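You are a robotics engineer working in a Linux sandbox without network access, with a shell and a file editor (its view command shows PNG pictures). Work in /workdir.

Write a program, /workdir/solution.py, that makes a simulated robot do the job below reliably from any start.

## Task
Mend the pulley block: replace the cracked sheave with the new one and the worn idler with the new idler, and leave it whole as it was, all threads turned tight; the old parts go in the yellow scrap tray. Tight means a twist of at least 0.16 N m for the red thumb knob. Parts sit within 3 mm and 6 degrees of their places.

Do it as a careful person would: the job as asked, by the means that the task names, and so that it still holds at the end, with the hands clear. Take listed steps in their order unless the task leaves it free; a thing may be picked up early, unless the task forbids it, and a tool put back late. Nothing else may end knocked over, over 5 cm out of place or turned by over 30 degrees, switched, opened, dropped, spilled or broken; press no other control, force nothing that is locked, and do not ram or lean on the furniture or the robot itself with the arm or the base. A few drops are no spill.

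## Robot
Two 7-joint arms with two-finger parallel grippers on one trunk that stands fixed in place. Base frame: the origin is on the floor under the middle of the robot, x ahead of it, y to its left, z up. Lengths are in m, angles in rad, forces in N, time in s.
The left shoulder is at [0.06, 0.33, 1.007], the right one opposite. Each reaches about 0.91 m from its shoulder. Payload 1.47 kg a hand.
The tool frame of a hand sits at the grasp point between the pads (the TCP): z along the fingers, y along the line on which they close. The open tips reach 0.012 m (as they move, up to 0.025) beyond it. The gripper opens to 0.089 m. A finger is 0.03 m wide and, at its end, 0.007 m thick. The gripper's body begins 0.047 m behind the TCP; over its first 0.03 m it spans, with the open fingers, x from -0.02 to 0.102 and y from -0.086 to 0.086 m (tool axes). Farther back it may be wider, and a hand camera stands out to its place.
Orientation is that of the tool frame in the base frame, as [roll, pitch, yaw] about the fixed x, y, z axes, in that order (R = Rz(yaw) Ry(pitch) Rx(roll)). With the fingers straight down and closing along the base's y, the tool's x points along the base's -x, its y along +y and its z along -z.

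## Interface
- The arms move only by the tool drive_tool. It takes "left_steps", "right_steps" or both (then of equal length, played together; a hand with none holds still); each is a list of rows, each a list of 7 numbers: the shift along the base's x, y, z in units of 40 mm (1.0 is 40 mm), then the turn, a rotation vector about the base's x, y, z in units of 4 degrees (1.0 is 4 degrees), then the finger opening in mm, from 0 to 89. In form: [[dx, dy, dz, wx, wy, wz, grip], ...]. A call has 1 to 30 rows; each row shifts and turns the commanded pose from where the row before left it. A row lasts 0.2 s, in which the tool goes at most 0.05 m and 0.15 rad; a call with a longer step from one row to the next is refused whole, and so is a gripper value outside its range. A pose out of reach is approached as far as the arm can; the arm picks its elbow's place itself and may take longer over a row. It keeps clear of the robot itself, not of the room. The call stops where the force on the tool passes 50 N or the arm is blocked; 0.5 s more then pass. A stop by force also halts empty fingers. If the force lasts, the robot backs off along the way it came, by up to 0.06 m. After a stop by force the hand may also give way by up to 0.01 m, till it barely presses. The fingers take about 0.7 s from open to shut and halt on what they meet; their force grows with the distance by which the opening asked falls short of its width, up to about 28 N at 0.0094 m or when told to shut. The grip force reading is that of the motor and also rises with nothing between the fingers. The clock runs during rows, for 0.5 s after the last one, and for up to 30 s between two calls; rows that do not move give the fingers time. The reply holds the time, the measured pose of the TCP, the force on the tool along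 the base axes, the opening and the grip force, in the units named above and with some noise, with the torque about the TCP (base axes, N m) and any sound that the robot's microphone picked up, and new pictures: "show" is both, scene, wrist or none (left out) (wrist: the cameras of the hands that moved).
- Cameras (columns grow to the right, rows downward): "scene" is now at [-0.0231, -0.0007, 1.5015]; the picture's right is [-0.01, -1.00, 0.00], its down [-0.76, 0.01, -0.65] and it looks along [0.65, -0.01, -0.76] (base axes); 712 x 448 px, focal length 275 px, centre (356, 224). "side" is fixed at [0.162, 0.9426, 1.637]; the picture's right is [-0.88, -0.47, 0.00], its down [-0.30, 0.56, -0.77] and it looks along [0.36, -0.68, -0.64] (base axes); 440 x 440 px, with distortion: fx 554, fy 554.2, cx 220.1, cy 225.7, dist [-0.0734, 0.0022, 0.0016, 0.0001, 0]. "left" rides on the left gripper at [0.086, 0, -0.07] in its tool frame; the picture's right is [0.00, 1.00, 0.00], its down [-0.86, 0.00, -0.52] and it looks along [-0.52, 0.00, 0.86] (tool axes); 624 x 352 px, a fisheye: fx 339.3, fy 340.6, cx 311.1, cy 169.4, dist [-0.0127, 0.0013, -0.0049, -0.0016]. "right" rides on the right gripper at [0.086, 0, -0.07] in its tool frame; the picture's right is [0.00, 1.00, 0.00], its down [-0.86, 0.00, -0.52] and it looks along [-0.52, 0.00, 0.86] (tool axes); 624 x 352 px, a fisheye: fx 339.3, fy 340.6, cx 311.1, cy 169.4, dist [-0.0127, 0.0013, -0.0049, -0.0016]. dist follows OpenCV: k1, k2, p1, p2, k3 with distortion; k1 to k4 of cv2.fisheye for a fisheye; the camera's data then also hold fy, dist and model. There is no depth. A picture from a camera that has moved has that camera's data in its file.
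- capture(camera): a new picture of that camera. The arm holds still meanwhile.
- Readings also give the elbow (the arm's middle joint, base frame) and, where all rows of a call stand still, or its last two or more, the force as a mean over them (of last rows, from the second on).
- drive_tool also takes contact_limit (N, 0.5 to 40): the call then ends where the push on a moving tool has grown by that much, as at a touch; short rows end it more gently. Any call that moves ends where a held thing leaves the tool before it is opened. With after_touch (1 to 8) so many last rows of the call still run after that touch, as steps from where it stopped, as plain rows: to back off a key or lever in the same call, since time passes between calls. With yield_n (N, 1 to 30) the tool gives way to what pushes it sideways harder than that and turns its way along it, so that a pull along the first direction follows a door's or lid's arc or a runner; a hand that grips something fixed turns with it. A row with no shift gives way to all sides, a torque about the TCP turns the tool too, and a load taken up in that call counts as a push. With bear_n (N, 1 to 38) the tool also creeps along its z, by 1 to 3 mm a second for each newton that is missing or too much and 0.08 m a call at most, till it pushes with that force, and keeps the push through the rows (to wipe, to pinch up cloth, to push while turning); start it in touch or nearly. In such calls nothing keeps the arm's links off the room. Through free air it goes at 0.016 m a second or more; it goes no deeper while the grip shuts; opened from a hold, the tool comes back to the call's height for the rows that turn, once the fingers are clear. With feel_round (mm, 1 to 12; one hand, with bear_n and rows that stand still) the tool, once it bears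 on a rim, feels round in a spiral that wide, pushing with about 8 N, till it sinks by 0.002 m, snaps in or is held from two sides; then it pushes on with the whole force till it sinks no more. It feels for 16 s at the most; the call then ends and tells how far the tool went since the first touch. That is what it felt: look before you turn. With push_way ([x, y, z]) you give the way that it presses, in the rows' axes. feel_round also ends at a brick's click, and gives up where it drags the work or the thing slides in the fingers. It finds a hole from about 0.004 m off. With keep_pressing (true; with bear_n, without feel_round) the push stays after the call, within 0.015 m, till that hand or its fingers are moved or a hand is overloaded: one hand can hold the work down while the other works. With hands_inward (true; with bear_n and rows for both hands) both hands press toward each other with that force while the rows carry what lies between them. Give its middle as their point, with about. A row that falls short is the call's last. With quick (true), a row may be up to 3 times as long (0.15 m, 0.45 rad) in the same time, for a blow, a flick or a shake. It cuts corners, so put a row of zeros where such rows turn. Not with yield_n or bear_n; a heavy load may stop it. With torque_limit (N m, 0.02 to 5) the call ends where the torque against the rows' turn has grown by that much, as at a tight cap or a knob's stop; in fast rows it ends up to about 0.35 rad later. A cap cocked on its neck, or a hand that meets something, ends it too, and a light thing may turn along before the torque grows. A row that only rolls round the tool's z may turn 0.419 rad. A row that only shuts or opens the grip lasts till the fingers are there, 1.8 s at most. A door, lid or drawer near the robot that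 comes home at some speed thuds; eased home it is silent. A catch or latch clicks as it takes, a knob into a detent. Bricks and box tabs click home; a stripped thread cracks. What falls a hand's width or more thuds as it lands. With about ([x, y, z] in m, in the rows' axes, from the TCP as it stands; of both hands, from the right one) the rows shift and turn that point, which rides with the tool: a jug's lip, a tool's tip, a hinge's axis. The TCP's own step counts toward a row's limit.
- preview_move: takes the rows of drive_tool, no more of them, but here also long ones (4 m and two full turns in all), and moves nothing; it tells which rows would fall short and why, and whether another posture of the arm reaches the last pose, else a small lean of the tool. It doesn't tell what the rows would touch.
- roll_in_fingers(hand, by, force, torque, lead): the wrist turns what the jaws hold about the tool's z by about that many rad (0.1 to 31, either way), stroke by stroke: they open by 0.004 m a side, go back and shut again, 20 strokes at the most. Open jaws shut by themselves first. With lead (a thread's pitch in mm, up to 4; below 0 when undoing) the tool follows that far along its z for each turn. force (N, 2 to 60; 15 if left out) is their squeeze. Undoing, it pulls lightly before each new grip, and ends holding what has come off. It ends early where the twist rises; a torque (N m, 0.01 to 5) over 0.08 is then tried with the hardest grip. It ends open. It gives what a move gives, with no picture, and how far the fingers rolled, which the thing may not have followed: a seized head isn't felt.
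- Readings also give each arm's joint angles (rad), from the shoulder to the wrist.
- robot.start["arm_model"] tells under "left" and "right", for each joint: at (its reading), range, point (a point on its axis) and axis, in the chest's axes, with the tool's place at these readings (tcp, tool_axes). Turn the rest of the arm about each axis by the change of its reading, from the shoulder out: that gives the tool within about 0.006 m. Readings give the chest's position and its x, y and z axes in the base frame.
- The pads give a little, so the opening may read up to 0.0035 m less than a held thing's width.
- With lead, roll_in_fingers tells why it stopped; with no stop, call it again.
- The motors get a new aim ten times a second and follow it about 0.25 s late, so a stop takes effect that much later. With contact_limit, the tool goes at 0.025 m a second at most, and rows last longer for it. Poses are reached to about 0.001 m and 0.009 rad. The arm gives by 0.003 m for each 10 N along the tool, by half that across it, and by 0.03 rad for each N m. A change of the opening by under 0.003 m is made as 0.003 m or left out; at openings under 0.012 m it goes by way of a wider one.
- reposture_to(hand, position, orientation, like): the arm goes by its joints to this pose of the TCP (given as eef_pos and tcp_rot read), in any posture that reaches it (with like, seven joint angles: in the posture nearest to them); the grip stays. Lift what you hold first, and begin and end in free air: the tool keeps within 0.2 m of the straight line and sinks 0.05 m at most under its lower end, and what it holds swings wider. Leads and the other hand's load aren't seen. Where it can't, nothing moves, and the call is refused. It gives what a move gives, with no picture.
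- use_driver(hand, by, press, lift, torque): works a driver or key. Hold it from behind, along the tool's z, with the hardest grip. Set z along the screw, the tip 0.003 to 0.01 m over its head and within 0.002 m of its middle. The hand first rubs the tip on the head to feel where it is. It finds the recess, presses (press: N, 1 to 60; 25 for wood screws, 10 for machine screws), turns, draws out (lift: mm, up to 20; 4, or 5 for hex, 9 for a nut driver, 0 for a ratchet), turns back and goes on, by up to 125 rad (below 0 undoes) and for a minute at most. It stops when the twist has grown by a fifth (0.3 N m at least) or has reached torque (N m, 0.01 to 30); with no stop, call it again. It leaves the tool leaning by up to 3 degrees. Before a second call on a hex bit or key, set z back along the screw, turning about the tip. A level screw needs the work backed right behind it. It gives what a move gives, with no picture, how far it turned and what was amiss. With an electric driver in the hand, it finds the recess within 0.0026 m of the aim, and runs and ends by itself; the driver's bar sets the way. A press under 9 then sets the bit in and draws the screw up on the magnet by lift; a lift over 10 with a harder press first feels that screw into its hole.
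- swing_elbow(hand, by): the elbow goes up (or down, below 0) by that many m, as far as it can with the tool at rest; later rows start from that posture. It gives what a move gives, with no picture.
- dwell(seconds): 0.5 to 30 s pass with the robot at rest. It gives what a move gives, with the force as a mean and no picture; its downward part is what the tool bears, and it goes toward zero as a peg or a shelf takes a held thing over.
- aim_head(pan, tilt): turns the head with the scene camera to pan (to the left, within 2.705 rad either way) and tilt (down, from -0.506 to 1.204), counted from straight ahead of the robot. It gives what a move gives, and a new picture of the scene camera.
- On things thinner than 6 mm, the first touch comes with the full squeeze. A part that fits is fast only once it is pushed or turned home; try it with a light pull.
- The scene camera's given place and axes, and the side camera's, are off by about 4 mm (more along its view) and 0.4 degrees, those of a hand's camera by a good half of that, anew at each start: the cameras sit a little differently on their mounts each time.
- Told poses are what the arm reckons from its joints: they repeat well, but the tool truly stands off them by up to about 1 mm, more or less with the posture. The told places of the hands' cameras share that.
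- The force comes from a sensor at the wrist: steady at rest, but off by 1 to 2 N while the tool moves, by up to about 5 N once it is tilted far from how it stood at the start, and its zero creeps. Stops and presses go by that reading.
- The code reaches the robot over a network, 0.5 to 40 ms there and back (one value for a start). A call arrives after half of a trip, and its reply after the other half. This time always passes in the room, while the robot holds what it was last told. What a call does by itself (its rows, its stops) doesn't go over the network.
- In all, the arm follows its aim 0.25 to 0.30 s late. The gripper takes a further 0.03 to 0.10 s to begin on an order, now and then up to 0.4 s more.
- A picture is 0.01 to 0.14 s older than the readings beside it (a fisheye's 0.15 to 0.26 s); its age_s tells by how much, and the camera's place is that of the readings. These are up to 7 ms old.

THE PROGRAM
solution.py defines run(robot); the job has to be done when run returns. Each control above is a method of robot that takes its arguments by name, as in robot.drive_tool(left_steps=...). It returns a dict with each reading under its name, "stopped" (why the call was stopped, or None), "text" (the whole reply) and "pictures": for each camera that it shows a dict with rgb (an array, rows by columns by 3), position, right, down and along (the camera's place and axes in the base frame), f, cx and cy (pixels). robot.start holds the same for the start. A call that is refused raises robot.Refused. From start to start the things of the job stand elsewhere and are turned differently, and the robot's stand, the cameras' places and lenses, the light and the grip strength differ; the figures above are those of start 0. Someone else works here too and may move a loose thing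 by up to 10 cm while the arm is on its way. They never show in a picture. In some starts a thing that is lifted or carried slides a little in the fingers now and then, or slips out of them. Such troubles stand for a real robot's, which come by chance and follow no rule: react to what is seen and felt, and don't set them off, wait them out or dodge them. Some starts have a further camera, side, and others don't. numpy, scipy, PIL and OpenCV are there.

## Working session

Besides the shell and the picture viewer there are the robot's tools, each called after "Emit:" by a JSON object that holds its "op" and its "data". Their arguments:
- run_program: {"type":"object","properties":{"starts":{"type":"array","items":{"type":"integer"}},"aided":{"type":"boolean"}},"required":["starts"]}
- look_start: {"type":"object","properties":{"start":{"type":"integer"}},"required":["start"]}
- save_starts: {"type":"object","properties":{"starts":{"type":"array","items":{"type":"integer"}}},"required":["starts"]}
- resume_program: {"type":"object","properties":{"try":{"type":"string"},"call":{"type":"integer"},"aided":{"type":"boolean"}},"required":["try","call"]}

Start 0 reads:
time: 0.0
left_eef_pos: [0.4314, 0.2616, 1.0705]
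left_tcp_rot: [3.142, 0.0, -3.14]
left_force: [-0.1, 0.1, 0.1]
left_ft_torque: [-0.02, -0.01, 0.0]
left_grip_width: 0.0888
left_grasp_force: 0.1
left_joint angles: [1.145, -0.51, -0.745, 2.075, -0.34, 1.463, -2.635]
left_elbow: [0.0469, 0.4439, 1.2821]
right_eef_pos: [0.4354, -0.1574, 1.0543]
right_tcp_rot: [-3.141, 0.002, 3.14]
right_force: [0.0, 0.0, 0.0]
right_ft_torque: [0.0, 0.0, 0.0]
right_grip_width: 0.0888
right_grasp_force: 0.0
right_joint angles: [1.497, -0.394, -0.892, 2.016, -0.311, 1.388, -2.438]
right_elbow: [0.0951, -0.4151, 1.2899]
chest position: [0.0001, 0.0001, 1.007]
chest axes: [[1.0, -0.0002, 0.0], [0.0002, 1.0, 0.0], [0.0, 0.0, 1.0]]
head pan, tilt: [-0.009, 0.862]
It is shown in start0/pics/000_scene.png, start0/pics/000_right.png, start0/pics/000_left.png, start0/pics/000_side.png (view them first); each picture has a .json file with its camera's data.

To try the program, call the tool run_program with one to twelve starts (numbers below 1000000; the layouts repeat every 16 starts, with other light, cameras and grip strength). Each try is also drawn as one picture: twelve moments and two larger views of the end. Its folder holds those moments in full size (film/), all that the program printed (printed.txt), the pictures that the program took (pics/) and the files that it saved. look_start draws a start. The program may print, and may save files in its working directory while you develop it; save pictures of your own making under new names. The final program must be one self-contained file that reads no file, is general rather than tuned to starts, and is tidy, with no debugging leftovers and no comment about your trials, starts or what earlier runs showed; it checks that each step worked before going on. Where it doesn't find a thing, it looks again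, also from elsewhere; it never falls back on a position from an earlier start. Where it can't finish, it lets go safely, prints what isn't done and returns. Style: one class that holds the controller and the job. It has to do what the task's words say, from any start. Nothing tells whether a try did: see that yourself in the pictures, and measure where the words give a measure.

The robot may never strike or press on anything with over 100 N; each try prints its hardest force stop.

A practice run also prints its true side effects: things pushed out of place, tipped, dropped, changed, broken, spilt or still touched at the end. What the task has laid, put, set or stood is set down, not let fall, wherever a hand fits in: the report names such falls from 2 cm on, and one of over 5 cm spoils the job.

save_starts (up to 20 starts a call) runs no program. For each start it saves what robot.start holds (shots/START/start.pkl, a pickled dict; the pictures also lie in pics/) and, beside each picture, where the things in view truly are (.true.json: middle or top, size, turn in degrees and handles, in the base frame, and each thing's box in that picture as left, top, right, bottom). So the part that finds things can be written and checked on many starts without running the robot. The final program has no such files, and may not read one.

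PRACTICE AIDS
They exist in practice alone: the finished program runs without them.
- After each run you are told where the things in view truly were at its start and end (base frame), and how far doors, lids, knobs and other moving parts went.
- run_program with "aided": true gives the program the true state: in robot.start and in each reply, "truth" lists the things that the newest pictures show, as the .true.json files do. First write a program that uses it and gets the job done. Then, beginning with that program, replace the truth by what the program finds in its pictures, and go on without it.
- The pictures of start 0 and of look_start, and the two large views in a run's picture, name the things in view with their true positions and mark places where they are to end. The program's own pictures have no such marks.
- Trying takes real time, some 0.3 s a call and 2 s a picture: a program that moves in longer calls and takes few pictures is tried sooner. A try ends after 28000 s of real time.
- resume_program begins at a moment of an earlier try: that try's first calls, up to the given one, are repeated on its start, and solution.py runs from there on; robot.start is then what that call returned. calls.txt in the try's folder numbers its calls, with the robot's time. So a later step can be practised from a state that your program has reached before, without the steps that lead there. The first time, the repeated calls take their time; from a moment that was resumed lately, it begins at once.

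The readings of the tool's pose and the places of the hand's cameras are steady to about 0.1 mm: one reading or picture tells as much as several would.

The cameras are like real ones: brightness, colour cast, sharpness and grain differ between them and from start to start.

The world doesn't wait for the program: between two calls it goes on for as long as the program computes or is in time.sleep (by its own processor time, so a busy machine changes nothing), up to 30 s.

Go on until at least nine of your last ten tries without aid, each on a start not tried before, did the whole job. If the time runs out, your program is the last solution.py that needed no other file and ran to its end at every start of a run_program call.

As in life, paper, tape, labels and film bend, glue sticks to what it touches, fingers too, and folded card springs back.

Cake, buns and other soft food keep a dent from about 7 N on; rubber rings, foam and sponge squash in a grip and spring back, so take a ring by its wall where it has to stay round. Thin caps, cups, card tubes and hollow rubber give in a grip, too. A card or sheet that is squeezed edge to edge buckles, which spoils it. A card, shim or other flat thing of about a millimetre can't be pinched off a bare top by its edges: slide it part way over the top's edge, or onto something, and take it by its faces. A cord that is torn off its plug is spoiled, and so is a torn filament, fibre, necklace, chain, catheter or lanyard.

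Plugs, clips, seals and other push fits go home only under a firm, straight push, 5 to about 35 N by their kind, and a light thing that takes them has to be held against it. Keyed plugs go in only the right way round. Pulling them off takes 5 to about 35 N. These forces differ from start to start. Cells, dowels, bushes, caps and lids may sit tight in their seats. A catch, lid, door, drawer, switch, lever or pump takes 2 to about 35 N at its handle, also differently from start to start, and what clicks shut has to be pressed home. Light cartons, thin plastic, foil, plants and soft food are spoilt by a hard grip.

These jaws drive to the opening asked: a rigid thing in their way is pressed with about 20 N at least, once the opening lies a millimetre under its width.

```bash
cd /workdir && ls -laR . | head -100 && cat start0/pics/*.json
```

```text
.:
total 16
drwxr-xr-x  4 agent agent 4096 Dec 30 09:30 .
drwxr-xr-x 22 root  root  4096 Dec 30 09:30 ..
drwxr-xr-x  2 agent agent 4096 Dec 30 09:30 pics
drwxr-xr-x  3 agent agent 4096 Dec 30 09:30 start0

./pics:
total 8
drwxr-xr-x 2 agent agent 4096 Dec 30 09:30 .
drwxr-xr-x 4 agent agent 4096 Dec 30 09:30 ..

./start0:
total 12
drwxr-xr-x 3 agent agent 4096 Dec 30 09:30 .
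drwxr-xr-x 4 agent agent 4096 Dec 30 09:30 ..
drwxr-xr-x 2 agent agent 4096 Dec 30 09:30 pics

./start0/pics:
total 1436
drwxr-xr-x 2 agent agent   4096 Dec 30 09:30 .
drwxr-xr-x 3 agent agent   4096 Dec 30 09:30 ..
-rw-r--r-- 1 agent agent    274 Jan  1  1970 000_left.json
-rw-r--r-- 1 agent agent 297366 Jan  1  1970 000_left.png
-rw-r--r-- 1 agent agent    276 Jan  1  1970 000_right.json
-rw-r--r-- 1 agent agent 342955 Jan  1  1970 000_right.png
-rw-r--r-- 1 agent agent    198 Jan  1  1970 000_scene.json
-rw-r--r-- 1 agent agent 462201 Jan  1  1970 000_scene.png
-rw-r--r-- 1 agent agent    272 Jan  1  1970 000_side.json
-rw-r--r-- 1 agent agent 338285 Jan  1  1970 000_side.png
{"position": [0.3454, 0.2607, 1.1401], "right": [-0.0015, 1.0, -0.0005], "down": [0.8556, 0.0016, 0.5177], "along": [0.5177, 0.0004, -0.8556], "f": 339.3, "cx": 311.1, "cy": 169.4, "fy": 340.6, "dist": [-0.0127, 0.0013, -0.0049, -0.0016], "model": "fisheye", "age_s": 0.256}{"position": [0.3504, -0.1569, 1.1242], "right": [0.0013, 1.0, -0.0012], "down": [0.8548, -0.0005, 0.5189], "along": [0.5189, -0.0017, -0.8548], "f": 339.3, "cx": 311.1, "cy": 169.4, "fy": 340.6, "dist": [-0.0127, 0.0013, -0.0049, -0.0016], "model": "fisheye", "age_s": 0.199}{"position": [-0.0231, -0.0007, 1.5015], "right": [-0.0096, -1.0, 0.0], "down": [-0.7588, 0.0073, -0.6513], "along": [0.6513, -0.0063, -0.7588], "f": 275.0, "cx": 356.0, "cy": 224.0, "age_s": 0.033}{"position": [0.162, 0.9426, 1.637], "right": [-0.8837, -0.468, 0.0], "down": [-0.2982, 0.563, -0.7708], "along": [0.3608, -0.6812, -0.6371], "f": 554.0, "cx": 220.1, "cy": 225.7, "fy": 554.2, "dist": [-0.0734, 0.0022, 0.0016, 0.0001, 0], "model": "radial", "age_s": 0.05}
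```

View /workdir/start0/pics/000_scene.png

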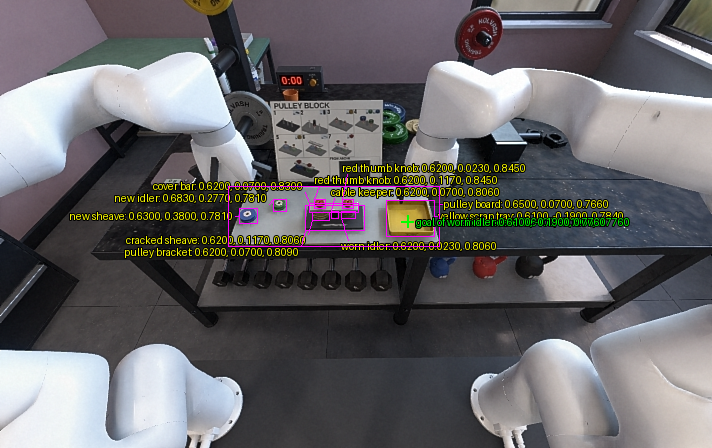

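View /workdir/start0/pics/000_right.png

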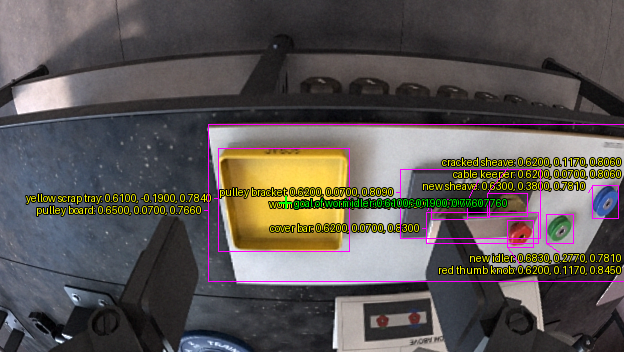

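View /workdir/start0/pics/000_left.png

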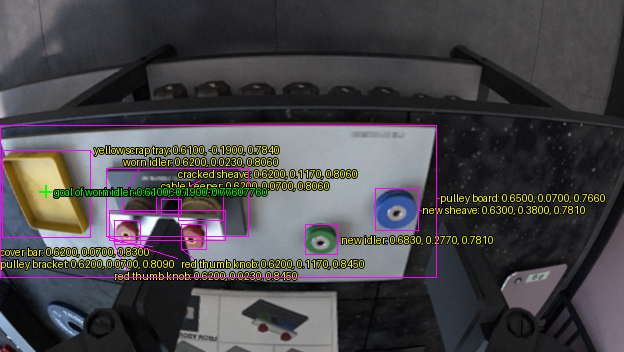

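View /workdir/start0/pics/000_side.png

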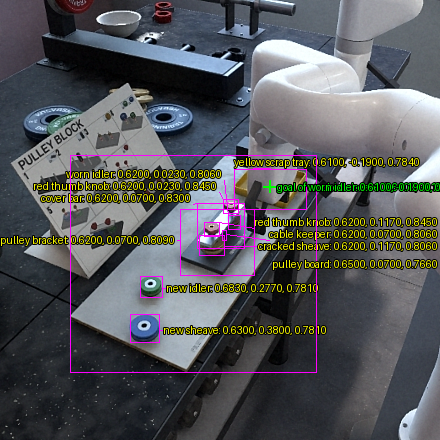

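Emit:
{"op": "save_starts", "data": {"starts": [0,1,2,3,4,5,6,7,8,9,10,11,12,13,14,15]}}

```text
shots/0: start.pkl, pics/000_scene.true.json, pics/000_right.true.json, pics/000_left.true.json, pics/000_side.true.json
shots/1: start.pkl, pics/000_scene.true.json, pics/000_right.true.json, pics/000_left.true.json, pics/000_side.true.json
shots/2: start.pkl, pics/000_scene.true.json, pics/000_right.true.json, pics/000_left.true.json, pics/000_side.true.json
shots/3: start.pkl, pics/000_scene.true.json, pics/000_right.true.json, pics/000_left.true.json, pics/000_side.true.json
shots/4: start.pkl, pics/000_scene.true.json, pics/000_right.true.json, pics/000_left.true.json, pics/000_side.true.json
shots/5: start.pkl, pics/000_scene.true.json, pics/000_right.true.json, pics/000_left.true.json, pics/000_side.true.json
shots/6: start.pkl, pics/000_scene.true.json, pics/000_right.true.json, pics/000_left.true.json, pics/000_side.true.json
shots/7: start.pkl, pics/000_scene.true.json, pics/000_right.true.json, pics/000_left.true.json, pics/000_side.true.json
shots/8: start.pkl, pics/000_scene.true.json, pics/000_right.true.json, pics/000_left.true.json, pics/000_side.true.json
shots/9: start.pkl, pics/000_scene.true.json, pics/000_right.true.json, pics/000_left.true.json, pics/000_side.true.json
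shots/10: start.pkl, pics/000_scene.true.json, pics/000_right.true.json, pics/000_left.true.json, pics/000_side.true.json
shots/11: start.pkl, pics/000_scene.true.json, pics/000_right.true.json, pics/000_left.true.json, pics/000_side.true.json
shots/12: start.pkl, pics/000_scene.true.json, pics/000_right.true.json, pics/000_left.true.json, pics/000_side.true.json
shots/13: start.pkl, pics/000_scene.true.json, pics/000_right.true.json, pics/000_left.true.json, pics/000_side.true.json
shots/14: start.pkl, pics/000_scene.true.json, pics/000_right.true.json, pics/000_left.true.json, pics/000_side.true.json
shots/15: start.pkl, pics/000_scene.true.json, pics/000_right.true.json, pics/000_left.true.json, pics/000_side.true.json
```

```bash
cd /workdir && ls -R shots | head -40; nproc; free -g; python3 -c "import cv2, scipy, numpy; print(cv2.__version__, scipy.__version__, numpy.__version__)"; pip list 2>/dev/null
```

```text
shots:
0
1
10
11
12
13
14
15
2
3
4
5
6
7
8
9

shots/0:
pics
start.pkl

shots/0/pics:
000_left.json
000_left.png
000_left.true.json
000_right.json
000_right.png
000_right.true.json
000_scene.json
000_scene.png
000_scene.true.json
000_side.json
000_side.png
000_side.true.json

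shots/1:
pics
start.pkl

2
               total        used        free      shared  buff/cache   available
Mem:               3           0           3           0           0           3
Swap:              0           0           0
4.12.0 1.16.1 2.3.5
```

```bash
cd /workdir && cat shots/0/pics/000_scene.true.json; echo; python3 -c "
import pickle
s=pickle.load(open('shots/0/start.pkl','rb'))
for k,v in s.items():
    if k=='pictures':
        for c,p in v.items(): print(c,{kk:(vv if kk!='rgb' else vv.shape) for kk,vv in p.items()})
    else: print(k,repr(v))
"
```

```text
{"time_s": 0.0, "things": [{"name": "new sheave", "centre": [0.63, 0.38, 0.781], "size": [0.058, 0.058, 0.018], "yaw": -170.0, "tilt": 0, "foot_top_z": [0.772, 0.79], "box": [239, 208, 257, 223]}, {"name": "new idler", "centre": [0.683, 0.277, 0.781], "size": [0.046, 0.046, 0.018], "yaw": 21.0, "tilt": 0, "foot_top_z": [0.772, 0.79], "box": [273, 199, 286, 211]}, {"name": "cable keeper", "centre": [0.62, 0.07, 0.806], "size": [0.022, 0.022, 0.04], "yaw": -90.0, "tilt": 0, "foot_top_z": [0.786, 0.826], "box": [331, 211, 338, 218]}, {"name": "cover bar", "centre": [0.62, 0.07, 0.83], "size": [0.164, 0.034, 0.008], "yaw": -90.0, "tilt": 0, "foot_top_z": [0.826, 0.834], "box": [309, 203, 358, 212]}, {"name": "red thumb knob", "centre": [0.62, 0.117, 0.845], "size": [0.034, 0.033, 0.021], "yaw": -90.0, "tilt": 0, "foot_top_z": [0.835, 0.856], "box": [314, 199, 325, 208]}, {"name": "red thumb knob", "centre": [0.62, 0.023, 0.845], "size": [0.034, 0.033, 0.021], "yaw": -90.0, "tilt": 0, "foot_top_z": [0.835, 0.856], "box": [342, 199, 353, 208]}, {"name": "cracked sheave", "centre": [0.62, 0.117, 0.806], "size": [0.058, 0.058, 0.018], "yaw": -90.0, "tilt": 0, "foot_top_z": [0.797, 0.815], "box": [312, 212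, 329, 220]}, {"name": "worn idler", "centre": [0.62, 0.023, 0.806], "size": [0.046, 0.046, 0.018], "yaw": -90.0, "tilt": 0, "foot_top_z": [0.797, 0.815], "box": [341, 211, 355, 218]}, {"name": "scrap", "top": [0.61, -0.19, 0.776], "size": [0.144, 0.144], "yaw": -90.0}, {"name": "yellow scrap tray", "centre": [0.61, -0.19, 0.784], "size": [0.15, 0.15, 0.025], "yaw": -90.0, "tilt": 0, "foot_top_z": [0.772, 0.797], "box": [386, 200, 434, 236]}, {"name": "pulley bracket", "centre": [0.62, 0.07, 0.809], "size": [0.2, 0.11, 0.074], "yaw": -90.0, "tilt": 0, "foot_top_z": [0.772, 0.846], "box": [305, 205, 364, 230]}, {"name": "pulley board", "centre": [0.65, 0.07, 0.766], "size": [0.7, 0.28, 0.012], "yaw": -90.0, "tilt": 0, "foot_top_z": [0.76, 0.772], "box": [228, 186, 439, 246]}]}
stopped None
text 'time: 0.0\nleft_eef_pos: [0.4314, 0.2616, 1.0705]\nleft_tcp_rot: [3.142, 0.0, -3.14]\nleft_force: [-0.1, 0.1, 0.1]\nleft_ft_torque: [-0.02, -0.01, 0.0]\nleft_grip_width: 0.0888\nleft_grasp_force: 0.1\nleft_joint angles: [1.145, -0.51, -0.745, 2.075, -0.34, 1.463, -2.635]\nleft_elbow: [0.0469, 0.4439, 1.2821]\nright_eef_pos: [0.4354, -0.1574, 1.0543]\nright_tcp_rot: [-3.141, 0.002, 3.14]\nright_force: [0.0, 0.0, 0.0]\nright_ft_torque: [0.0, 0.0, 0.0]\nright_grip_width: 0.0888\nright_grasp_force: 0.0\nright_joint angles: [1.497, -0.394, -0.892, 2.016, -0.311, 1.388, -2.438]\nright_elbow: [0.0951, -0.4151, 1.2899]\nchest position: [0.0001, 0.0001, 1.007]\nchest axes: [[1.0, -0.0002, 0.0], [0.0002, 1.0, 0.0], [0.0, 0.0, 1.0]]\nhead pan, tilt: [-0.009, 0.862]'
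time 0.0
left_eef_pos [0.4314, 0.2616, 1.0705]
left_tcp_rot [3.142, 0.0, -3.14]
left_force [-0.1, 0.1, 0.1]
left_ft_torque [-0.02, -0.01, 0.0]
left_grip_width 0.0888
left_grasp_force 0.1
left_joint angles [1.145, -0.51, -0.745, 2.075, -0.34, 1.463, -2.635]
left_elbow [0.0469, 0.4439, 1.2821]
right_eef_pos [0.4354, -0.1574, 1.0543]
right_tcp_rot [-3.141, 0.002, 3.14]
right_force [0.0, 0.0, 0.0]
right_ft_torque [0.0, 0.0, 0.0]
right_grip_width 0.0888
right_grasp_force 0.0
right_joint angles [1.497, -0.394, -0.892, 2.016, -0.311, 1.388, -2.438]
right_elbow [0.0951, -0.4151, 1.2899]
chest position [0.0001, 0.0001, 1.007]
chest axes [[1.0, -0.0002, 0.0], [0.0002, 1.0, 0.0], [0.0, 0.0, 1.0]]
head pan, tilt [-0.009, 0.862]
scene {'position': array([-2.3100e-02, -7.0000e-04,  1.5015e+00]), 'right': array([-0.0096, -1.    ,  0.    ]), 'down': array([-0.7588,  0.0073, -0.6513]), 'along': array([ 0.6513, -0.0063, -0.7588]), 'f': 275.0, 'cx': 356.0, 'cy': 224.0, 'age_s': 0.033, 'rgb': (448, 712, 3)}
right {'position': array([ 0.3504, -0.1569,  1.1242]), 'right': array([ 0.0013,  1.    , -0.0012]), 'down': array([ 8.548e-01, -5.000e-04,  5.189e-01]), 'along': array([ 0.5189, -0.0017, -0.8548]), 'f': 339.3, 'cx': 311.1, 'cy': 169.4, 'fy': 340.6, 'dist': array([-0.0127,  0.0013, -0.0049, -0.0016]), 'model': 'fisheye', 'age_s': 0.199, 'rgb': (352, 624, 3)}
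left {'position': array([0.3454, 0.2607, 1.1401]), 'right': array([-1.5e-03,  1.0e+00, -5.0e-04]), 'down': array([0.8556, 0.0016, 0.5177]), 'along': array([ 5.177e-01,  4.000e-04, -8.556e-01]), 'f': 339.3, 'cx': 311.1, 'cy': 169.4, 'fy': 340.6, 'dist': array([-0.0127,  0.0013, -0.0049, -0.0016]), 'model': 'fisheye', 'age_s': 0.256, 'rgb': (352, 624, 3)}
side {'position': array([0.162 , 0.9426, 1.637 ]), 'right': array([-0.8837, -0.468 ,  0.    ]), 'down': array([-0.2982,  0.563 , -0.7708]), 'along': array([ 0.3608, -0.6812, -0.6371]), 'f': 554.0, 'cx': 220.1, 'cy': 225.7, 'fy': 554.2, 'dist': array([-0.0734,  0.0022,  0.0016,  0.0001,  0.    ]), 'model': 'radial', 'age_s': 0.05, 'rgb': (440, 440, 3)}
arm_model {'left': {'at': [1.14476, -0.50999, -0.74543, 2.07537, -0.34034, 1.46276, -2.63492], 'range': [[-3.05433, 3.05433], [-2.02458, 2.05949], [-3.05433, 3.05433], [-0.05236, 3.15905], [-3.05433, 3.05433], [-1.65806, 3.10669], [-3.05433, 3.05433]], 'point': [[0.06, 0.33, 0.0], [0.06, 0.33, 0.0], [0.0009, 0.4603, 0.2557], [0.0472, 0.4443, 0.2745], [0.3647, 0.2985, 0.3103], [0.3647, 0.2985, 0.3103], [0.4312, 0.2618, 0.2133]], 'axis': [[0.0, 0.0, -1.0], [0.9106, 0.4133, 0.0], [0.2018, -0.4446, -0.8727], [0.4244, 0.8427, -0.3312], [-0.8703, 0.4807, 0.1078], [0.4836, 0.8753, 0.0007], [-0.0003, -0.0006, 1.0]], 'slides': [False, False, False, False, False, False, False], 'tcp': [0.4313, 0.2619, 0.0635], 'tool_axes': [[-1.0, -0.002, -0.0003], [-0.002, 1.0, 0.0006], [0.0003, 0.0006, -1.0]]}, 'right': {'at': [1.49767, -0.39444, -0.89151, 2.01673, -0.31015, 1.38823, -2.43735], 'range': [[-3.05433, 3.05433], [-2.02458, 2.05949], [-3.05433, 3.05433], [-0.05236, 3.15905], [-3.05433, 3.05433], [-1.65806, 3.10669], [-3.05433, 3.05433]], 'point': [[0.06, -0.33, 0.0], [0.06, -0.33, 0.0],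 [0.0518, -0.4423, 0.2705], [0.0947, -0.4149, 0.2832], [0.3771, -0.2065, 0.294], [0.3771, -0.2065, 0.294], [0.4353, -0.1573, 0.1971]], 'axis': [[0.0, 0.0, 1.0], [-0.9973, 0.0731, 0.0], [-0.0281, -0.3832, 0.9232], [-0.5741, 0.7623, 0.2989], [0.7504, 0.6359, -0.1804], [-0.6467, 0.7628, -0.0013], [0.0018, -0.0002, -1.0]], 'slides': [False, False, False, False, False, False, False], 'tcp': [0.4356, -0.1574, 0.0473], 'tool_axes': [[-1.0, 0.001, -0.0018], [0.001, 1.0, -0.0002], [0.0018, -0.0002, -1.0]]}}
```

```bash
cd /workdir && python3 -c "
import json,pickle
for i in range(16):
    t=json.load(open(f'shots/{i}/pics/000_scene.true.json'))
    s=pickle.load(open(f'shots/{i}/start.pkl','rb'))
    print('---',i, s['left_eef_pos'], s['right_eef_pos'], s['pictures']['scene']['position'])
    for o in (t if isinstance(t,list) else t.get('things',t)):
        print('  ',{k:v for k,v in o.items() if k not in ('box','picture_box')})
" | cut -c1-220 | head -120
```

```text
--- 0 [0.4314, 0.2616, 1.0705] [0.4354, -0.1574, 1.0543] [-2.3100e-02 -7.0000e-04  1.5015e+00]
   {'name': 'new sheave', 'centre': [0.63, 0.38, 0.781], 'size': [0.058, 0.058, 0.018], 'yaw': -170.0, 'tilt': 0, 'foot_top_z': [0.772, 0.79]}
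   {'name': 'new idler', 'centre': [0.683, 0.277, 0.781], 'size': [0.046, 0.046, 0.018], 'yaw': 21.0, 'tilt': 0, 'foot_top_z': [0.772, 0.79]}
   {'name': 'cable keeper', 'centre': [0.62, 0.07, 0.806], 'size': [0.022, 0.022, 0.04], 'yaw': -90.0, 'tilt': 0, 'foot_top_z': [0.786, 0.826]}
   {'name': 'cover bar', 'centre': [0.62, 0.07, 0.83], 'size': [0.164, 0.034, 0.008], 'yaw': -90.0, 'tilt': 0, 'foot_top_z': [0.826, 0.834]}
   {'name': 'red thumb knob', 'centre': [0.62, 0.117, 0.845], 'size': [0.034, 0.033, 0.021], 'yaw': -90.0, 'tilt': 0, 'foot_top_z': [0.835, 0.856]}
   {'name': 'red thumb knob', 'centre': [0.62, 0.023, 0.845], 'size': [0.034, 0.033, 0.021], 'yaw': -90.0, 'tilt': 0, 'foot_top_z': [0.835, 0.856]}
   {'name': 'cracked sheave', 'centre': [0.62, 0.117, 0.806], 'size': [0.058, 0.058, 0.018], 'yaw': -90.0, 'tilt': 0, 'foot_top_z': [0.797, 0.815]}
   {'name': 'worn idler', 'centre': [0.62, 0.023, 0.806], 'size': [0.046, 0.046, 0.018], 'yaw': -90.0, 'tilt': 0, 'foot_top_z': [0.797, 0.815]}
   {'name': 'scrap', 'top': [0.61, -0.19, 0.776], 'size': [0.144, 0.144], 'yaw': -90.0}
   {'name': 'yellow scrap tray', 'centre': [0.61, -0.19, 0.784], 'size': [0.15, 0.15, 0.025], 'yaw': -90.0, 'tilt': 0, 'foot_top_z': [0.772, 0.797]}
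   {'name': 'pulley bracket', 'centre': [0.62, 0.07, 0.809], 'size': [0.2, 0.11, 0.074], 'yaw': -90.0, 'tilt': 0, 'foot_top_z': [0.772, 0.846]}
   {'name': 'pulley board', 'centre': [0.65, 0.07, 0.766], 'size': [0.7, 0.28, 0.012], 'yaw': -90.0, 'tilt': 0, 'foot_top_z': [0.76, 0.772]}
--- 1 [0.414, 0.2066, 1.0935] [0.4309, -0.1671, 1.0691] [-0.0294 -0.0077  1.4949]
   {'name': 'new sheave', 'centre': [0.549, 0.248, 0.781], 'size': [0.058, 0.058, 0.018], 'yaw': -125.0, 'tilt': 0, 'foot_top_z': [0.772, 0.79]}
   {'name': 'new idler', 'centre': [0.437, 0.234, 0.781], 'size': [0.046, 0.046, 0.018], 'yaw': 47.0, 'tilt': 0, 'foot_top_z': [0.772, 0.79]}
   {'name': 'cable keeper', 'centre': [0.52, 0.07, 0.806], 'size': [0.022, 0.022, 0.04], 'yaw': -90.0, 'tilt': 0, 'foot_top_z': [0.786, 0.826]}
   {'name': 'cover bar', 'centre': [0.52, 0.07, 0.83], 'size': [0.164, 0.034, 0.008], 'yaw': -90.0, 'tilt': 0, 'foot_top_z': [0.826, 0.834]}
   {'name': 'red thumb knob', 'centre': [0.52, 0.117, 0.845], 'size': [0.034, 0.033, 0.021], 'yaw': -90.0, 'tilt': 0, 'foot_top_z': [0.835, 0.856]}
   {'name': 'red thumb knob', 'centre': [0.52, 0.023, 0.845], 'size': [0.034, 0.033, 0.021], 'yaw': -90.0, 'tilt': 0, 'foot_top_z': [0.835, 0.856]}
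   {'name': 'cracked sheave', 'centre': [0.52, 0.117, 0.806], 'size': [0.058, 0.058, 0.018], 'yaw': -90.0, 'tilt': 0, 'foot_top_z': [0.797, 0.815]}
   {'name': 'worn idler', 'centre': [0.52, 0.023, 0.806], 'size': [0.046, 0.046, 0.018], 'yaw': -90.0, 'tilt': 0, 'foot_top_z': [0.797, 0.815]}
   {'name': 'scrap', 'top': [0.51, -0.19, 0.776], 'size': [0.144, 0.144], 'yaw': -90.0}
   {'name': 'yellow scrap tray', 'centre': [0.51, -0.19, 0.784], 'size': [0.15, 0.15, 0.025], 'yaw': -90.0, 'tilt': 0, 'foot_top_z': [0.772, 0.797]}
   {'name': 'pulley bracket', 'centre': [0.52, 0.07, 0.809], 'size': [0.2, 0.11, 0.074], 'yaw': -90.0, 'tilt': 0, 'foot_top_z': [0.772, 0.846]}
   {'name': 'pulley board', 'centre': [0.55, 0.07, 0.766], 'size': [0.7, 0.28, 0.012], 'yaw': -90.0, 'tilt': 0, 'foot_top_z': [0.76, 0.772]}
--- 2 [0.3672, 0.1361, 1.0807] [0.4091, -0.2183, 1.0474] [-0.0249 -0.009   1.501 ]
   {'name': 'new sheave', 'centre': [0.545, 0.147, 0.781], 'size': [0.058, 0.058, 0.018], 'yaw': 99.0, 'tilt': 0, 'foot_top_z': [0.772, 0.79]}
   {'name': 'new idler', 'centre': [0.564, 0.289, 0.781], 'size': [0.046, 0.046, 0.018], 'yaw': -132.0, 'tilt': 0, 'foot_top_z': [0.772, 0.79]}
   {'name': 'cable keeper', 'centre': [0.62, -0.03, 0.806], 'size': [0.022, 0.022, 0.04], 'yaw': -90.0, 'tilt': 0, 'foot_top_z': [0.786, 0.826]}
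   {'name': 'cover bar', 'centre': [0.62, -0.03, 0.83], 'size': [0.164, 0.034, 0.008], 'yaw': -90.0, 'tilt': 0, 'foot_top_z': [0.826, 0.834]}
   {'name': 'red thumb knob', 'centre': [0.62, 0.017, 0.845], 'size': [0.034, 0.033, 0.021], 'yaw': -90.0, 'tilt': 0, 'foot_top_z': [0.835, 0.856]}
   {'name': 'red thumb knob', 'centre': [0.62, -0.077, 0.845], 'size': [0.034, 0.033, 0.021], 'yaw': -90.0, 'tilt': 0, 'foot_top_z': [0.835, 0.856]}
   {'name': 'cracked sheave', 'centre': [0.62, 0.017, 0.806], 'size': [0.058, 0.058, 0.018], 'yaw': -90.0, 'tilt': 0, 'foot_top_z': [0.797, 0.815]}
   {'name': 'worn idler', 'centre': [0.62, -0.077, 0.806], 'size': [0.046, 0.046, 0.018], 'yaw': -90.0, 'tilt': 0, 'foot_top_z': [0.797, 0.815]}
   {'name': 'scrap', 'top': [0.61, -0.29, 0.776], 'size': [0.144, 0.144], 'yaw': -90.0}
   {'name': 'yellow scrap tray', 'centre': [0.61, -0.29, 0.784], 'size': [0.15, 0.15, 0.025], 'yaw': -90.0, 'tilt': 0, 'foot_top_z': [0.772, 0.797]}
   {'name': 'pulley bracket', 'centre': [0.62, -0.03, 0.809], 'size': [0.2, 0.11, 0.074], 'yaw': -90.0, 'tilt': 0, 'foot_top_z': [0.772, 0.846]}
   {'name': 'pulley board', 'centre': [0.65, -0.03, 0.766], 'size': [0.7, 0.28, 0.012], 'yaw': -90.0, 'tilt': 0, 'foot_top_z': [0.76, 0.772]}
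--- 3 [0.3754, 0.1117, 1.1195] [0.4052, -0.2231, 1.0402] [-0.0218 -0.0176  1.5079]
   {'name': 'new sheave', 'centre': [0.721, 0.175, 0.781], 'size': [0.058, 0.058, 0.018], 'yaw': 103.0, 'tilt': 0, 'foot_top_z': [0.772, 0.79]}
   {'name': 'new idler', 'centre': [0.722, 0.067, 0.781], 'size': [0.046, 0.046, 0.018], 'yaw': 113.0, 'tilt': 0, 'foot_top_z': [0.772, 0.79]}
   {'name': 'cable keeper', 'centre': [0.67, -0.08, 0.806], 'size': [0.022, 0.022, 0.04], 'yaw': -90.0, 'tilt': 0, 'foot_top_z': [0.786, 0.826]}
   {'name': 'cover bar', 'centre': [0.67, -0.08, 0.83], 'size': [0.164, 0.034, 0.008], 'yaw': -90.0, 'tilt': 0, 'foot_top_z': [0.826, 0.834]}
   {'name': 'red thumb knob', 'centre': [0.67, -0.033, 0.845], 'size': [0.034, 0.033, 0.021], 'yaw': -90.0, 'tilt': 0, 'foot_top_z': [0.835, 0.856]}
   {'name': 'red thumb knob', 'centre': [0.67, -0.127, 0.845], 'size': [0.034, 0.033, 0.021], 'yaw': -90.0, 'tilt': 0, 'foot_top_z': [0.835, 0.856]}
   {'name': 'cracked sheave', 'centre': [0.67, -0.033, 0.806], 'size': [0.058, 0.058, 0.018], 'yaw': -90.0, 'tilt': 0, 'foot_top_z': [0.797, 0.815]}
   {'name': 'worn idler', 'centre': [0.67, -0.127, 0.806], 'size': [0.046, 0.046, 0.018], 'yaw': -90.0, 'tilt': 0, 'foot_top_z': [0.797, 0.815]}
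   {'name': 'scrap', 'top': [0.66, -0.34, 0.776], 'size': [0.144, 0.144], 'yaw': -90.0}
   {'name': 'yellow scrap tray', 'centre': [0.66, -0.34, 0.784], 'size': [0.15, 0.15, 0.025], 'yaw': -90.0, 'tilt': 0, 'foot_top_z': [0.772, 0.797]}
   {'name': 'pulley bracket', 'centre': [0.67, -0.08, 0.809], 'size': [0.2, 0.11, 0.074], 'yaw': -90.0, 'tilt': 0, 'foot_top_z': [0.772, 0.846]}
   {'name': 'pulley board', 'centre': [0.7, -0.08, 0.766], 'size': [0.7, 0.28, 0.012], 'yaw': -90.0, 'tilt': 0, 'foot_top_z': [0.76, 0.772]}
--- 4 [0.3805, 0.0913, 1.0896] [0.479, -0.3322, 1.0273] [-0.0266 -0.012   1.4992]
   {'name': 'new sheave', 'centre': [0.549, 0.074, 0.781], 'size': [0.058, 0.058, 0.018], 'yaw': -45.0, 'tilt': 0, 'foot_top_z': [0.772, 0.79]}
   {'name': 'new idler', 'centre': [0.526, 0.218, 0.781], 'size': [0.046, 0.046, 0.018], 'yaw': -156.0, 'tilt': 0, 'foot_top_z': [0.772, 0.79]}
   {'name': 'cable keeper', 'centre': [0.62, -0.08, 0.806], 'size': [0.022, 0.022, 0.04], 'yaw': -90.0, 'tilt': 0, 'foot_top_z': [0.786, 0.826]}
   {'name': 'cover bar', 'centre': [0.62, -0.08, 0.83], 'size': [0.164, 0.034, 0.008], 'yaw': -90.0, 'tilt': 0, 'foot_top_z': [0.826, 0.834]}
   {'name': 'red thumb knob', 'centre': [0.62, -0.033, 0.845], 'size': [0.034, 0.033, 0.021], 'yaw': -90.0, 'tilt': 0, 'foot_top_z': [0.835, 0.856]}
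   {'name': 'red thumb knob', 'centre': [0.62, -0.127, 0.845], 'size': [0.034, 0.033, 0.021], 'yaw': -90.0, 'tilt': 0, 'foot_top_z': [0.835, 0.856]}
   {'name': 'cracked sheave', 'centre': [0.62, -0.033, 0.806], 'size': [0.058, 0.058, 0.018], 'yaw': -90.0, 'tilt': 0, 'foot_top_z': [0.797, 0.815]}
   {'name': 'worn idler', 'centre': [0.62, -0.127, 0.806], 'size': [0.046, 0.046, 0.018], 'yaw': -90.0, 'tilt': 0, 'foot_top_z': [0.797, 0.815]}
   {'name': 'scrap', 'top': [0.61, -0.34, 0.776], 'size': [0.144, 0.144], 'yaw': -90.0}
   {'name': 'yellow scrap tray', 'centre': [0.61, -0.34, 0.784], 'size': [0.15, 0.15, 0.025], 'yaw': -90.0, 'tilt': 0, 'foot_top_z': [0.772, 0.797]}
   {'name': 'pulley bracket', 'centre': [0.62, -0.08, 0.809], 'size': [0.2, 0.11, 0.074], 'yaw': -90.0, 'tilt': 0, 'foot_top_z': [0.772, 0.846]}
   {'name': 'pulley board', 'centre': [0.65, -0.08, 0.766], 'size': [0.7, 0.28, 0.012], 'yaw': -90.0, 'tilt': 0, 'foot_top_z': [0.76, 0.772]}
--- 5 [0.4227, 0.1885, 1.076] [0.4341, -0.2623, 1.1049] [-0.0223 -0.0087  1.4987]
   {'name': 'new sheave', 'centre': [0.622, 0.129, 0.781], 'size': [0.058, 0.058, 0.018], 'yaw': -143.0, 'tilt': 0, 'foot_top_z': [0.772, 0.79]}
   {'name': 'brass spacer', 'centre': [0.62, -0.077, 0.791], 'size': [0.02, 0.02, 0.011], 'yaw': -90.0, 'tilt': 0, 'foot_top_z': [0.786, 0.797]}
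   {'name': 'new idler', 'centre': [0.561, 0.26, 0.781], 'size': [0.046, 0.046, 0.018], 'yaw': -108.0, 'tilt': 0, 'foot_top_z': [0.772, 0.79]}
   {'name': 'cable keeper', 'centre': [0.62, -0.03, 0.806], 'size': [0.022, 0.022, 0.04], 'yaw': -90.0, 'tilt': 0, 'foot_top_z': [0.786, 0.826]}
   {'name': 'cover bar', 'centre': [0.62, -0.03, 0.83], 'size': [0.164, 0.034, 0.008], 'yaw': -90.0, 'tilt': 0, 'foot_top_z': [0.826, 0.834]}
   {'name': 'red thumb knob', 'centre': [0.62, 0.017, 0.845], 'size': [0.034, 0.033, 0.021], 'yaw': -90.0, 'tilt': 0, 'foot_top_z': [0.835, 0.856]}
   {'name': 'red thumb knob', 'centre': [0.62, -0.077, 0.845], 'size': [0.034, 0.033, 0.021], 'yaw': -90.0, 'tilt': 0, 'foot_top_z': [0.835, 0.856]}
   {'name': 'cracked sheave', 'centre': [0.62, 0.017, 0.806], 'size': [0.058, 0.058, 0.018], 'yaw': -90.0, 'tilt': 0, 'foot_top_z': [0.797, 0.815]}
   {'name': 'worn idler', 'centre': [0.62, -0.077, 0.806], 'size': [0.046, 0.046, 0.018], 'yaw': -90.0, 'tilt': 0, 'foot_top_z': [0.797, 0.815]}
   {'name': 'scrap', 'top': [0.61, -0.29, 0.776], 'size': [0.144, 0.144], 'yaw': -90.0}
   {'name': 'yellow scrap tray', 'centre': [0.61, -0.29, 0.784], 'size': [0.15, 0.15, 0.025], 'yaw': -90.0, 'tilt': 0, 'foot_top_z': [0.772, 0.797]}
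   {'name': 'pulley bracket', 'centre': [0.62, -0.03, 0.809], 'size': [0.2, 0.11, 0.074], 'yaw': -90.0, 'tilt': 0, 'foot_top_z': [0.772, 0.846]}
   {'name': 'pulley board', 'centre': [0.65, -0.03, 0.766], 'size': [0.7, 0.28, 0.012], 'yaw': -90.0, 'tilt': 0, 'foot_top_z': [0.76, 0.772]}
--- 6 [0.4042, 0.2247, 1.0674] [0.3818, -0.0839, 1.0807] [-0.023   0.0148  1.5051]
   {'name': 'new sheave', 'centre': [0.628, 0.481, 0.778], 'size': [0.058, 0.058, 0.018], 'yaw': 136.0, 'tilt': 19, 'foot_top_z': [0.756, 0.8]}
   {'name': 'new idler', 'centre': [0.641, 0.297, 0.781], 'size': [0.046, 0.046, 0.018], 'yaw': 124.0, 'tilt': 0, 'foot_top_z': [0.772, 0.79]}
   {'name': 'cable keeper', 'centre': [0.67, 0.12, 0.806], 'size': [0.022, 0.022, 0.04], 'yaw': -90.0, 'tilt': 0, 'foot_top_z': [0.786, 0.826]}
   {'name': 'cover bar', 'centre': [0.67, 0.12, 0.83], 'size': [0.164, 0.034, 0.008], 'yaw': -90.0, 'tilt': 0, 'foot_top_z': [0.826, 0.834]}
   {'name': 'red thumb knob', 'centre': [0.67, 0.167, 0.845], 'size': [0.034, 0.033, 0.021], 'yaw': -90.0, 'tilt': 0, 'foot_top_z': [0.835, 0.856]}
   {'name': 'red thumb knob', 'centre': [0.67, 0.073, 0.845], 'size': [0.034, 0.033, 0.021], 'yaw': -90.0, 'tilt': 0, 'foot_top_z': [0.835, 0.856]}
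   {'name': 'cracked sheave', 'centre': [0.67, 0.167, 0.806], 'size': [0.058, 0.058, 0.018], 'yaw': -90.0, 'tilt': 0, 'foot_top_z': [0.797, 0.815]}
   {'name': 'worn idler', 'centre': [0.67, 0.073, 0.806], 'size': [0.046, 0.046, 0.018], 'yaw': -90.0, 'tilt': 0, 'foot_top_z': [0.797, 0.815]}
   {'name': 'scrap', 'top': [0.66, -0.14, 0.776], 'size': [0.144, 0.144], 'yaw': -90.0}
   {'name': 'pulley bracket', 'centre': [0.67, 0.12, 0.809], 'size': [0.2, 0.11, 0.074], 'yaw': -90.0, 'tilt': 0, 'foot_top_z': [0.772, 0.846]}
   {'name': 'yellow scrap tray', 'centre': [0.66, -0.14, 0.784], 'size': [0.15, 0.15, 0.025], 'yaw': -90.0, 'tilt': 0, 'foot_top_z': [0.772, 0.797]}
   {'name': 'pulley board', 'centre': [0.7, 0.12, 0.766], 'size': [0.7, 0.28, 0.012], 'yaw': -90.0, 'tilt': 0, 'foot_top_z': [0.76, 0.772]}
--- 7 [0.3779, 0.2679, 1.1219] [0.3776, -0.1033, 1.1069] [-0.0227  0.0131  1.5053]
   {'name': 'new sheave', 'centre': [0.609, 0.351, 0.781], 'size': [0.058, 0.058, 0.018], 'yaw': -168.0, 'tilt': 0, 'foot_top_z': [0.772, 0.79]}
   {'name': 'new idler', 'centre': [0.744, 0.37, 0.781], 'size': [0.046, 0.046, 0.018], 'yaw': 27.0, 'tilt': 0, 'foot_top_z': [0.772, 0.79]}
   {'name': 'cable keeper', 'centre': [0.67, 0.12, 0.806], 'size': [0.022, 0.022, 0.04], 'yaw': -90.0, 'tilt': 0, 'foot_top_z': [0.786, 0.826]}
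   {'name': 'cover bar', 'centre': [0.67, 0.12, 0.83], 'size': [0.164, 0.034, 0.008], 'yaw': -90.0, 'tilt': 0, 'foot_top_z': [0.826, 0.834]}
   {'name': 'red thumb knob', 'centre': [0.67, 0.167, 0.845], 'size': [0.034, 0.033, 0.021], 'yaw': -90.0, 'tilt': 0, 'foot_top_z': [0.835, 0.856]}
   {'name': 'red thumb knob', 'centre': [0.67, 0.073, 0.845], 'size': [0.034, 0.033, 0.021], 'yaw': -90.0, 'tilt': 0, 'foot_top_z': [0.835, 0.856]}
   {'name': 'cracked sheave', 'centre': [0.67, 0.167, 0.806], 'size': [0.058, 0.058, 0.018], 'yaw': -90.0, 'tilt': 0, 'foot_top_z': [0.797, 0.815]}
   {'name': 'worn idler', 'centre': [0.67, 0.073, 0.806], 'size': [0.046, 0.046, 0.018], 'yaw': -90.0, 'tilt': 0, 'foot_top_z': [0.797, 0.815]}
   {'name': 'scrap', 'top': [0.66, -0.14, 0.776], 'size': [0.144, 0.144], 'yaw': -90.0}
   {'name': 'yellow scrap tray', 'centre': [0.66, -0.14, 0.784], 'size': [0.15, 0.15, 0.025], 'yaw': -90.0, 'tilt': 0, 'foot_top_z': [0.772, 0.797]}
--- 8 [0.355, 0.1659, 1.12] [0.4429, -0.2691, 1.0328] [-0.0265 -0.0153  1.5001]
   {'name': 'new sheave', 'centre': [0.681, 0.156, 0.781], 'size': [0.058, 0.058, 0.018], 'yaw': -174.0, 'tilt': 0, 'foot_top_z': [0.772, 0.79]}
   {'name': 'new idler', 'centre': [0.573, 0.204, 0.781], 'size': [0.046, 0.046, 0.018], 'yaw': -40.0, 'tilt': 0, 'foot_top_z': [0.772, 0.79]}
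   {'name': 'cable keeper', 'centre': [0.67, -0.03, 0.806], 'size': [0.022, 0.022, 0.04], 'yaw': -90.0, 'tilt': 0, 'foot_top_z': [0.786, 0.826]}
   {'name': 'cover bar', 'centre': [0.67, -0.03, 0.83], 'size': [0.164, 0.034, 0.008], 'yaw': -90.0, 'tilt': 0, 'foot_top_z': [0.826, 0.834]}
   {'name': 'red thumb knob', 'centre': [0.67, 0.017, 0.845], 'size': [0.034, 0.033, 0.021], 'yaw': -90.0, 'tilt': 0, 'foot_top_z': [0.835, 0.856]}
   {'name': 'red thumb knob', 'centre': [0.67, -0.077, 0.845], 'size': [0.034, 0.033, 0.021], 'yaw': -90.0, 'tilt': 0, 'foot_top_z': [0.835, 0.856]}
   {'name': 'cracked sheave', 'centre': [0.67, 0.017, 0.806], 'size': [0.058, 0.058, 0.018], 'yaw': -90.0, 'tilt': 0, 'foot_top_z': [0.797, 0.815]}
   {'name': 'worn idler', 'centre': [0.67, -0.077, 0.806], 'size': [0.046, 0.046, 0.018], 'yaw': -90.0, 'tilt': 0, 'foot_top_z': [0.797, 0.815]}
   {'name': 'scrap', 'top': [0.66, -0.29, 0.776], 'size': [0.144, 0.144], 'yaw': -90.0}
   {'name': 'yellow scrap tray', 'centre': [0.66, -0.29, 0.784], 'size': [0.15, 0.15, 0.025], 'yaw': -90.0, 'tilt': 0, 'foot_top_z': [0.772, 0.797]}
   {'name': 'pulley bracket', 'centre': [0.67, -0.03, 0.809], 'size': [0.2, 0.11, 0.074], 'yaw': -90.0, 'tilt': 0, 'foot_top_z': [0.772, 0.846]}
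   {'name': 'pulley board', 'centre': [0.7, -0.03, 0.766], 'size': [0.7, 0.28, 0.012], 'yaw': -90.0, 'tilt': 0, 'foot_top_z': [0.76, 0.772]}
--- 9 [0.415, 0.204, 1.0571] [0.3638, -0.1463, 1.0909] [-0.0247 -0.0029  1.5002]
   {'name': 'new sheave', 'centre': [0.553, 0.36, 0.781], 'size': [0.058, 0.058, 0.018], 'yaw': -9.0, 'tilt': 0, 'foot_top_z': [0.772, 0.79]}
   {'name': 'new idler', 'centre': [0.69, 0.192, 0.781], 'size': [0.046, 0.046, 0.018], 'yaw': -121.0, 'tilt': 0, 'foot_top_z': [0.772, 0.79]}
   {'name': 'cable keeper', 'centre': [0.62, 0.02, 0.806], 'size': [0.022, 0.022, 0.04], 'yaw': -90.0, 'tilt': 0, 'foot_top_z': [0.786, 0.826]}Exception ignored on flushing sys.stdout:
BrokenPipeError: [Errno 32] Broken pipe
```

```bash
cd /workdir && python3 -c "
import json,pickle,glob
for i in range(16):
    d={}
    for f in glob.glob(f'shots/{i}/pics/*.true.json'):
        for o in json.load(open(f))['things']:
            d.setdefault(o['name'],set()).add((tuple(o.get('centre',o.get('top'))),o.get('tilt'),tuple(o['size'])))
    g=lambda n:[(c,t) for c,t,s in d.get(n,[])]
    print(i,'brk',g('pulley bracket'),'sh',g('new sheave'),'id',g('new idler'),'tray',g('yellow scrap tray'), [ (n,d[n]) for n in d if n not in ('new sheave','new idler','cable keeper','cover bar','red thumb knob','cracked sheave','worn idler','scrap','yellow scrap tray','pulley bracket','pulley board')])
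"
python3 -c "
import cv2,numpy as np
ims=[cv2.imread(f'/workdir/shots/{i}/pics/000_scene.png')[60:300,180:540] for i in range(16)]
cv2.imwrite('/workdir/pics/m_scene.png',np.vstack([np.hstack(ims[r*4:r*4+4]) for r in range(4)]))
im=cv2.imread('/workdir/shots/0/pics/000_scene.png')[90:260,215:450]
cv2.imwrite('/workdir/pics/z.png',cv2.resize(im,None,fx=5,fy=5,interpolation=cv2.INTER_CUBIC))
"
```

```text
0 brk [((0.62, 0.07, 0.809), 0)] sh [((0.63, 0.38, 0.781), 0)] id [((0.683, 0.277, 0.781), 0)] tray [((0.61, -0.19, 0.784), 0)] []
1 brk [((0.52, 0.07, 0.809), 0)] sh [((0.549, 0.248, 0.781), 0)] id [((0.437, 0.234, 0.781), 0)] tray [((0.51, -0.19, 0.784), 0)] []
2 brk [((0.62, -0.03, 0.809), 0)] sh [((0.545, 0.147, 0.781), 0)] id [((0.564, 0.289, 0.781), 0)] tray [((0.61, -0.29, 0.784), 0)] []
3 brk [((0.67, -0.08, 0.809), 0)] sh [((0.721, 0.175, 0.781), 0)] id [((0.722, 0.067, 0.781), 0)] tray [((0.66, -0.34, 0.784), 0)] []
4 brk [((0.62, -0.08, 0.809), 0)] sh [((0.549, 0.074, 0.781), 0)] id [((0.526, 0.218, 0.781), 0)] tray [((0.61, -0.34, 0.784), 0)] []
5 brk [((0.62, -0.03, 0.809), 0)] sh [((0.622, 0.129, 0.781), 0)] id [((0.561, 0.26, 0.781), 0)] tray [((0.61, -0.29, 0.784), 0)] [('brass spacer', {((0.62, -0.077, 0.791), 0, (0.02, 0.02, 0.011))})]
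6 brk [((0.67, 0.12, 0.809), 0)] sh [((0.628, 0.481, 0.778), 19)] id [((0.641, 0.297, 0.781), 0)] tray [((0.66, -0.14, 0.784), 0)] []
7 brk [] sh [((0.609, 0.351, 0.781), 0)] id [((0.744, 0.37, 0.781), 0)] tray [((0.66, -0.14, 0.784), 0)] []
8 brk [((0.67, -0.03, 0.809), 0)] sh [((0.681, 0.156, 0.781), 0)] id [((0.573, 0.204, 0.781), 0)] tray [((0.66, -0.29, 0.784), 0)] []
9 brk [((0.62, 0.02, 0.809), 0)] sh [((0.553, 0.36, 0.781), 0)] id [((0.69, 0.192, 0.781), 0)] tray [((0.61, -0.24, 0.784), 0)] []
10 brk [((0.62, -0.03, 0.809), 0)] sh [((0.556, 0.311, 0.781), 0)] id [((0.661, 0.246, 0.781), 0)] tray [((0.61, -0.29, 0.784), 0)] [('brass spacer', {((0.62, -0.077, 0.791), 0, (0.02, 0.02, 0.011))})]
11 brk [] sh [((0.735, 0.287, 0.781), 0)] id [((0.643, 0.387, 0.781), 0)] tray [((0.66, -0.19, 0.784), 0)] []
12 brk [((0.57, -0.03, 0.809), 0)] sh [((0.589, 0.135, 0.781), 0)] id [((0.492, 0.244, 0.781), 0)] tray [((0.56, -0.29, 0.784), 0)] []
13 brk [((0.57, -0.03, 0.809), 0)] sh [((0.658, 0.141, 0.781), 0)] id [((0.577, 0.248, 0.781), 0)] tray [((0.56, -0.29, 0.784), 0)] [('brass spacer', {((0.57, 0.017, 0.791), 0, (0.02, 0.02, 0.011)), ((0.57, 0.017, 0.82), 0, (0.02, 0.02, 0.011)), ((0.57, -0.077, 0.791), 0, (0.02, 0.02, 0.011)), ((0.57, -0.077, 0.82), 0, (0.02, 0.02, 0.011))})]
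14 brk [((0.57, 0.12, 0.809), 0)] sh [((0.586, 0.378, 0.781), 0)] id [((0.617, 0.281, 0.781), 0)] tray [((0.56, -0.14, 0.784), 0)] []
15 brk [((0.52, -0.03, 0.809), 0)] sh [((0.543, 0.244, 0.781), 0)] id [((0.424, -0.044, 0.781), 0)] tray [((0.51, -0.29, 0.784), 0)] []
```

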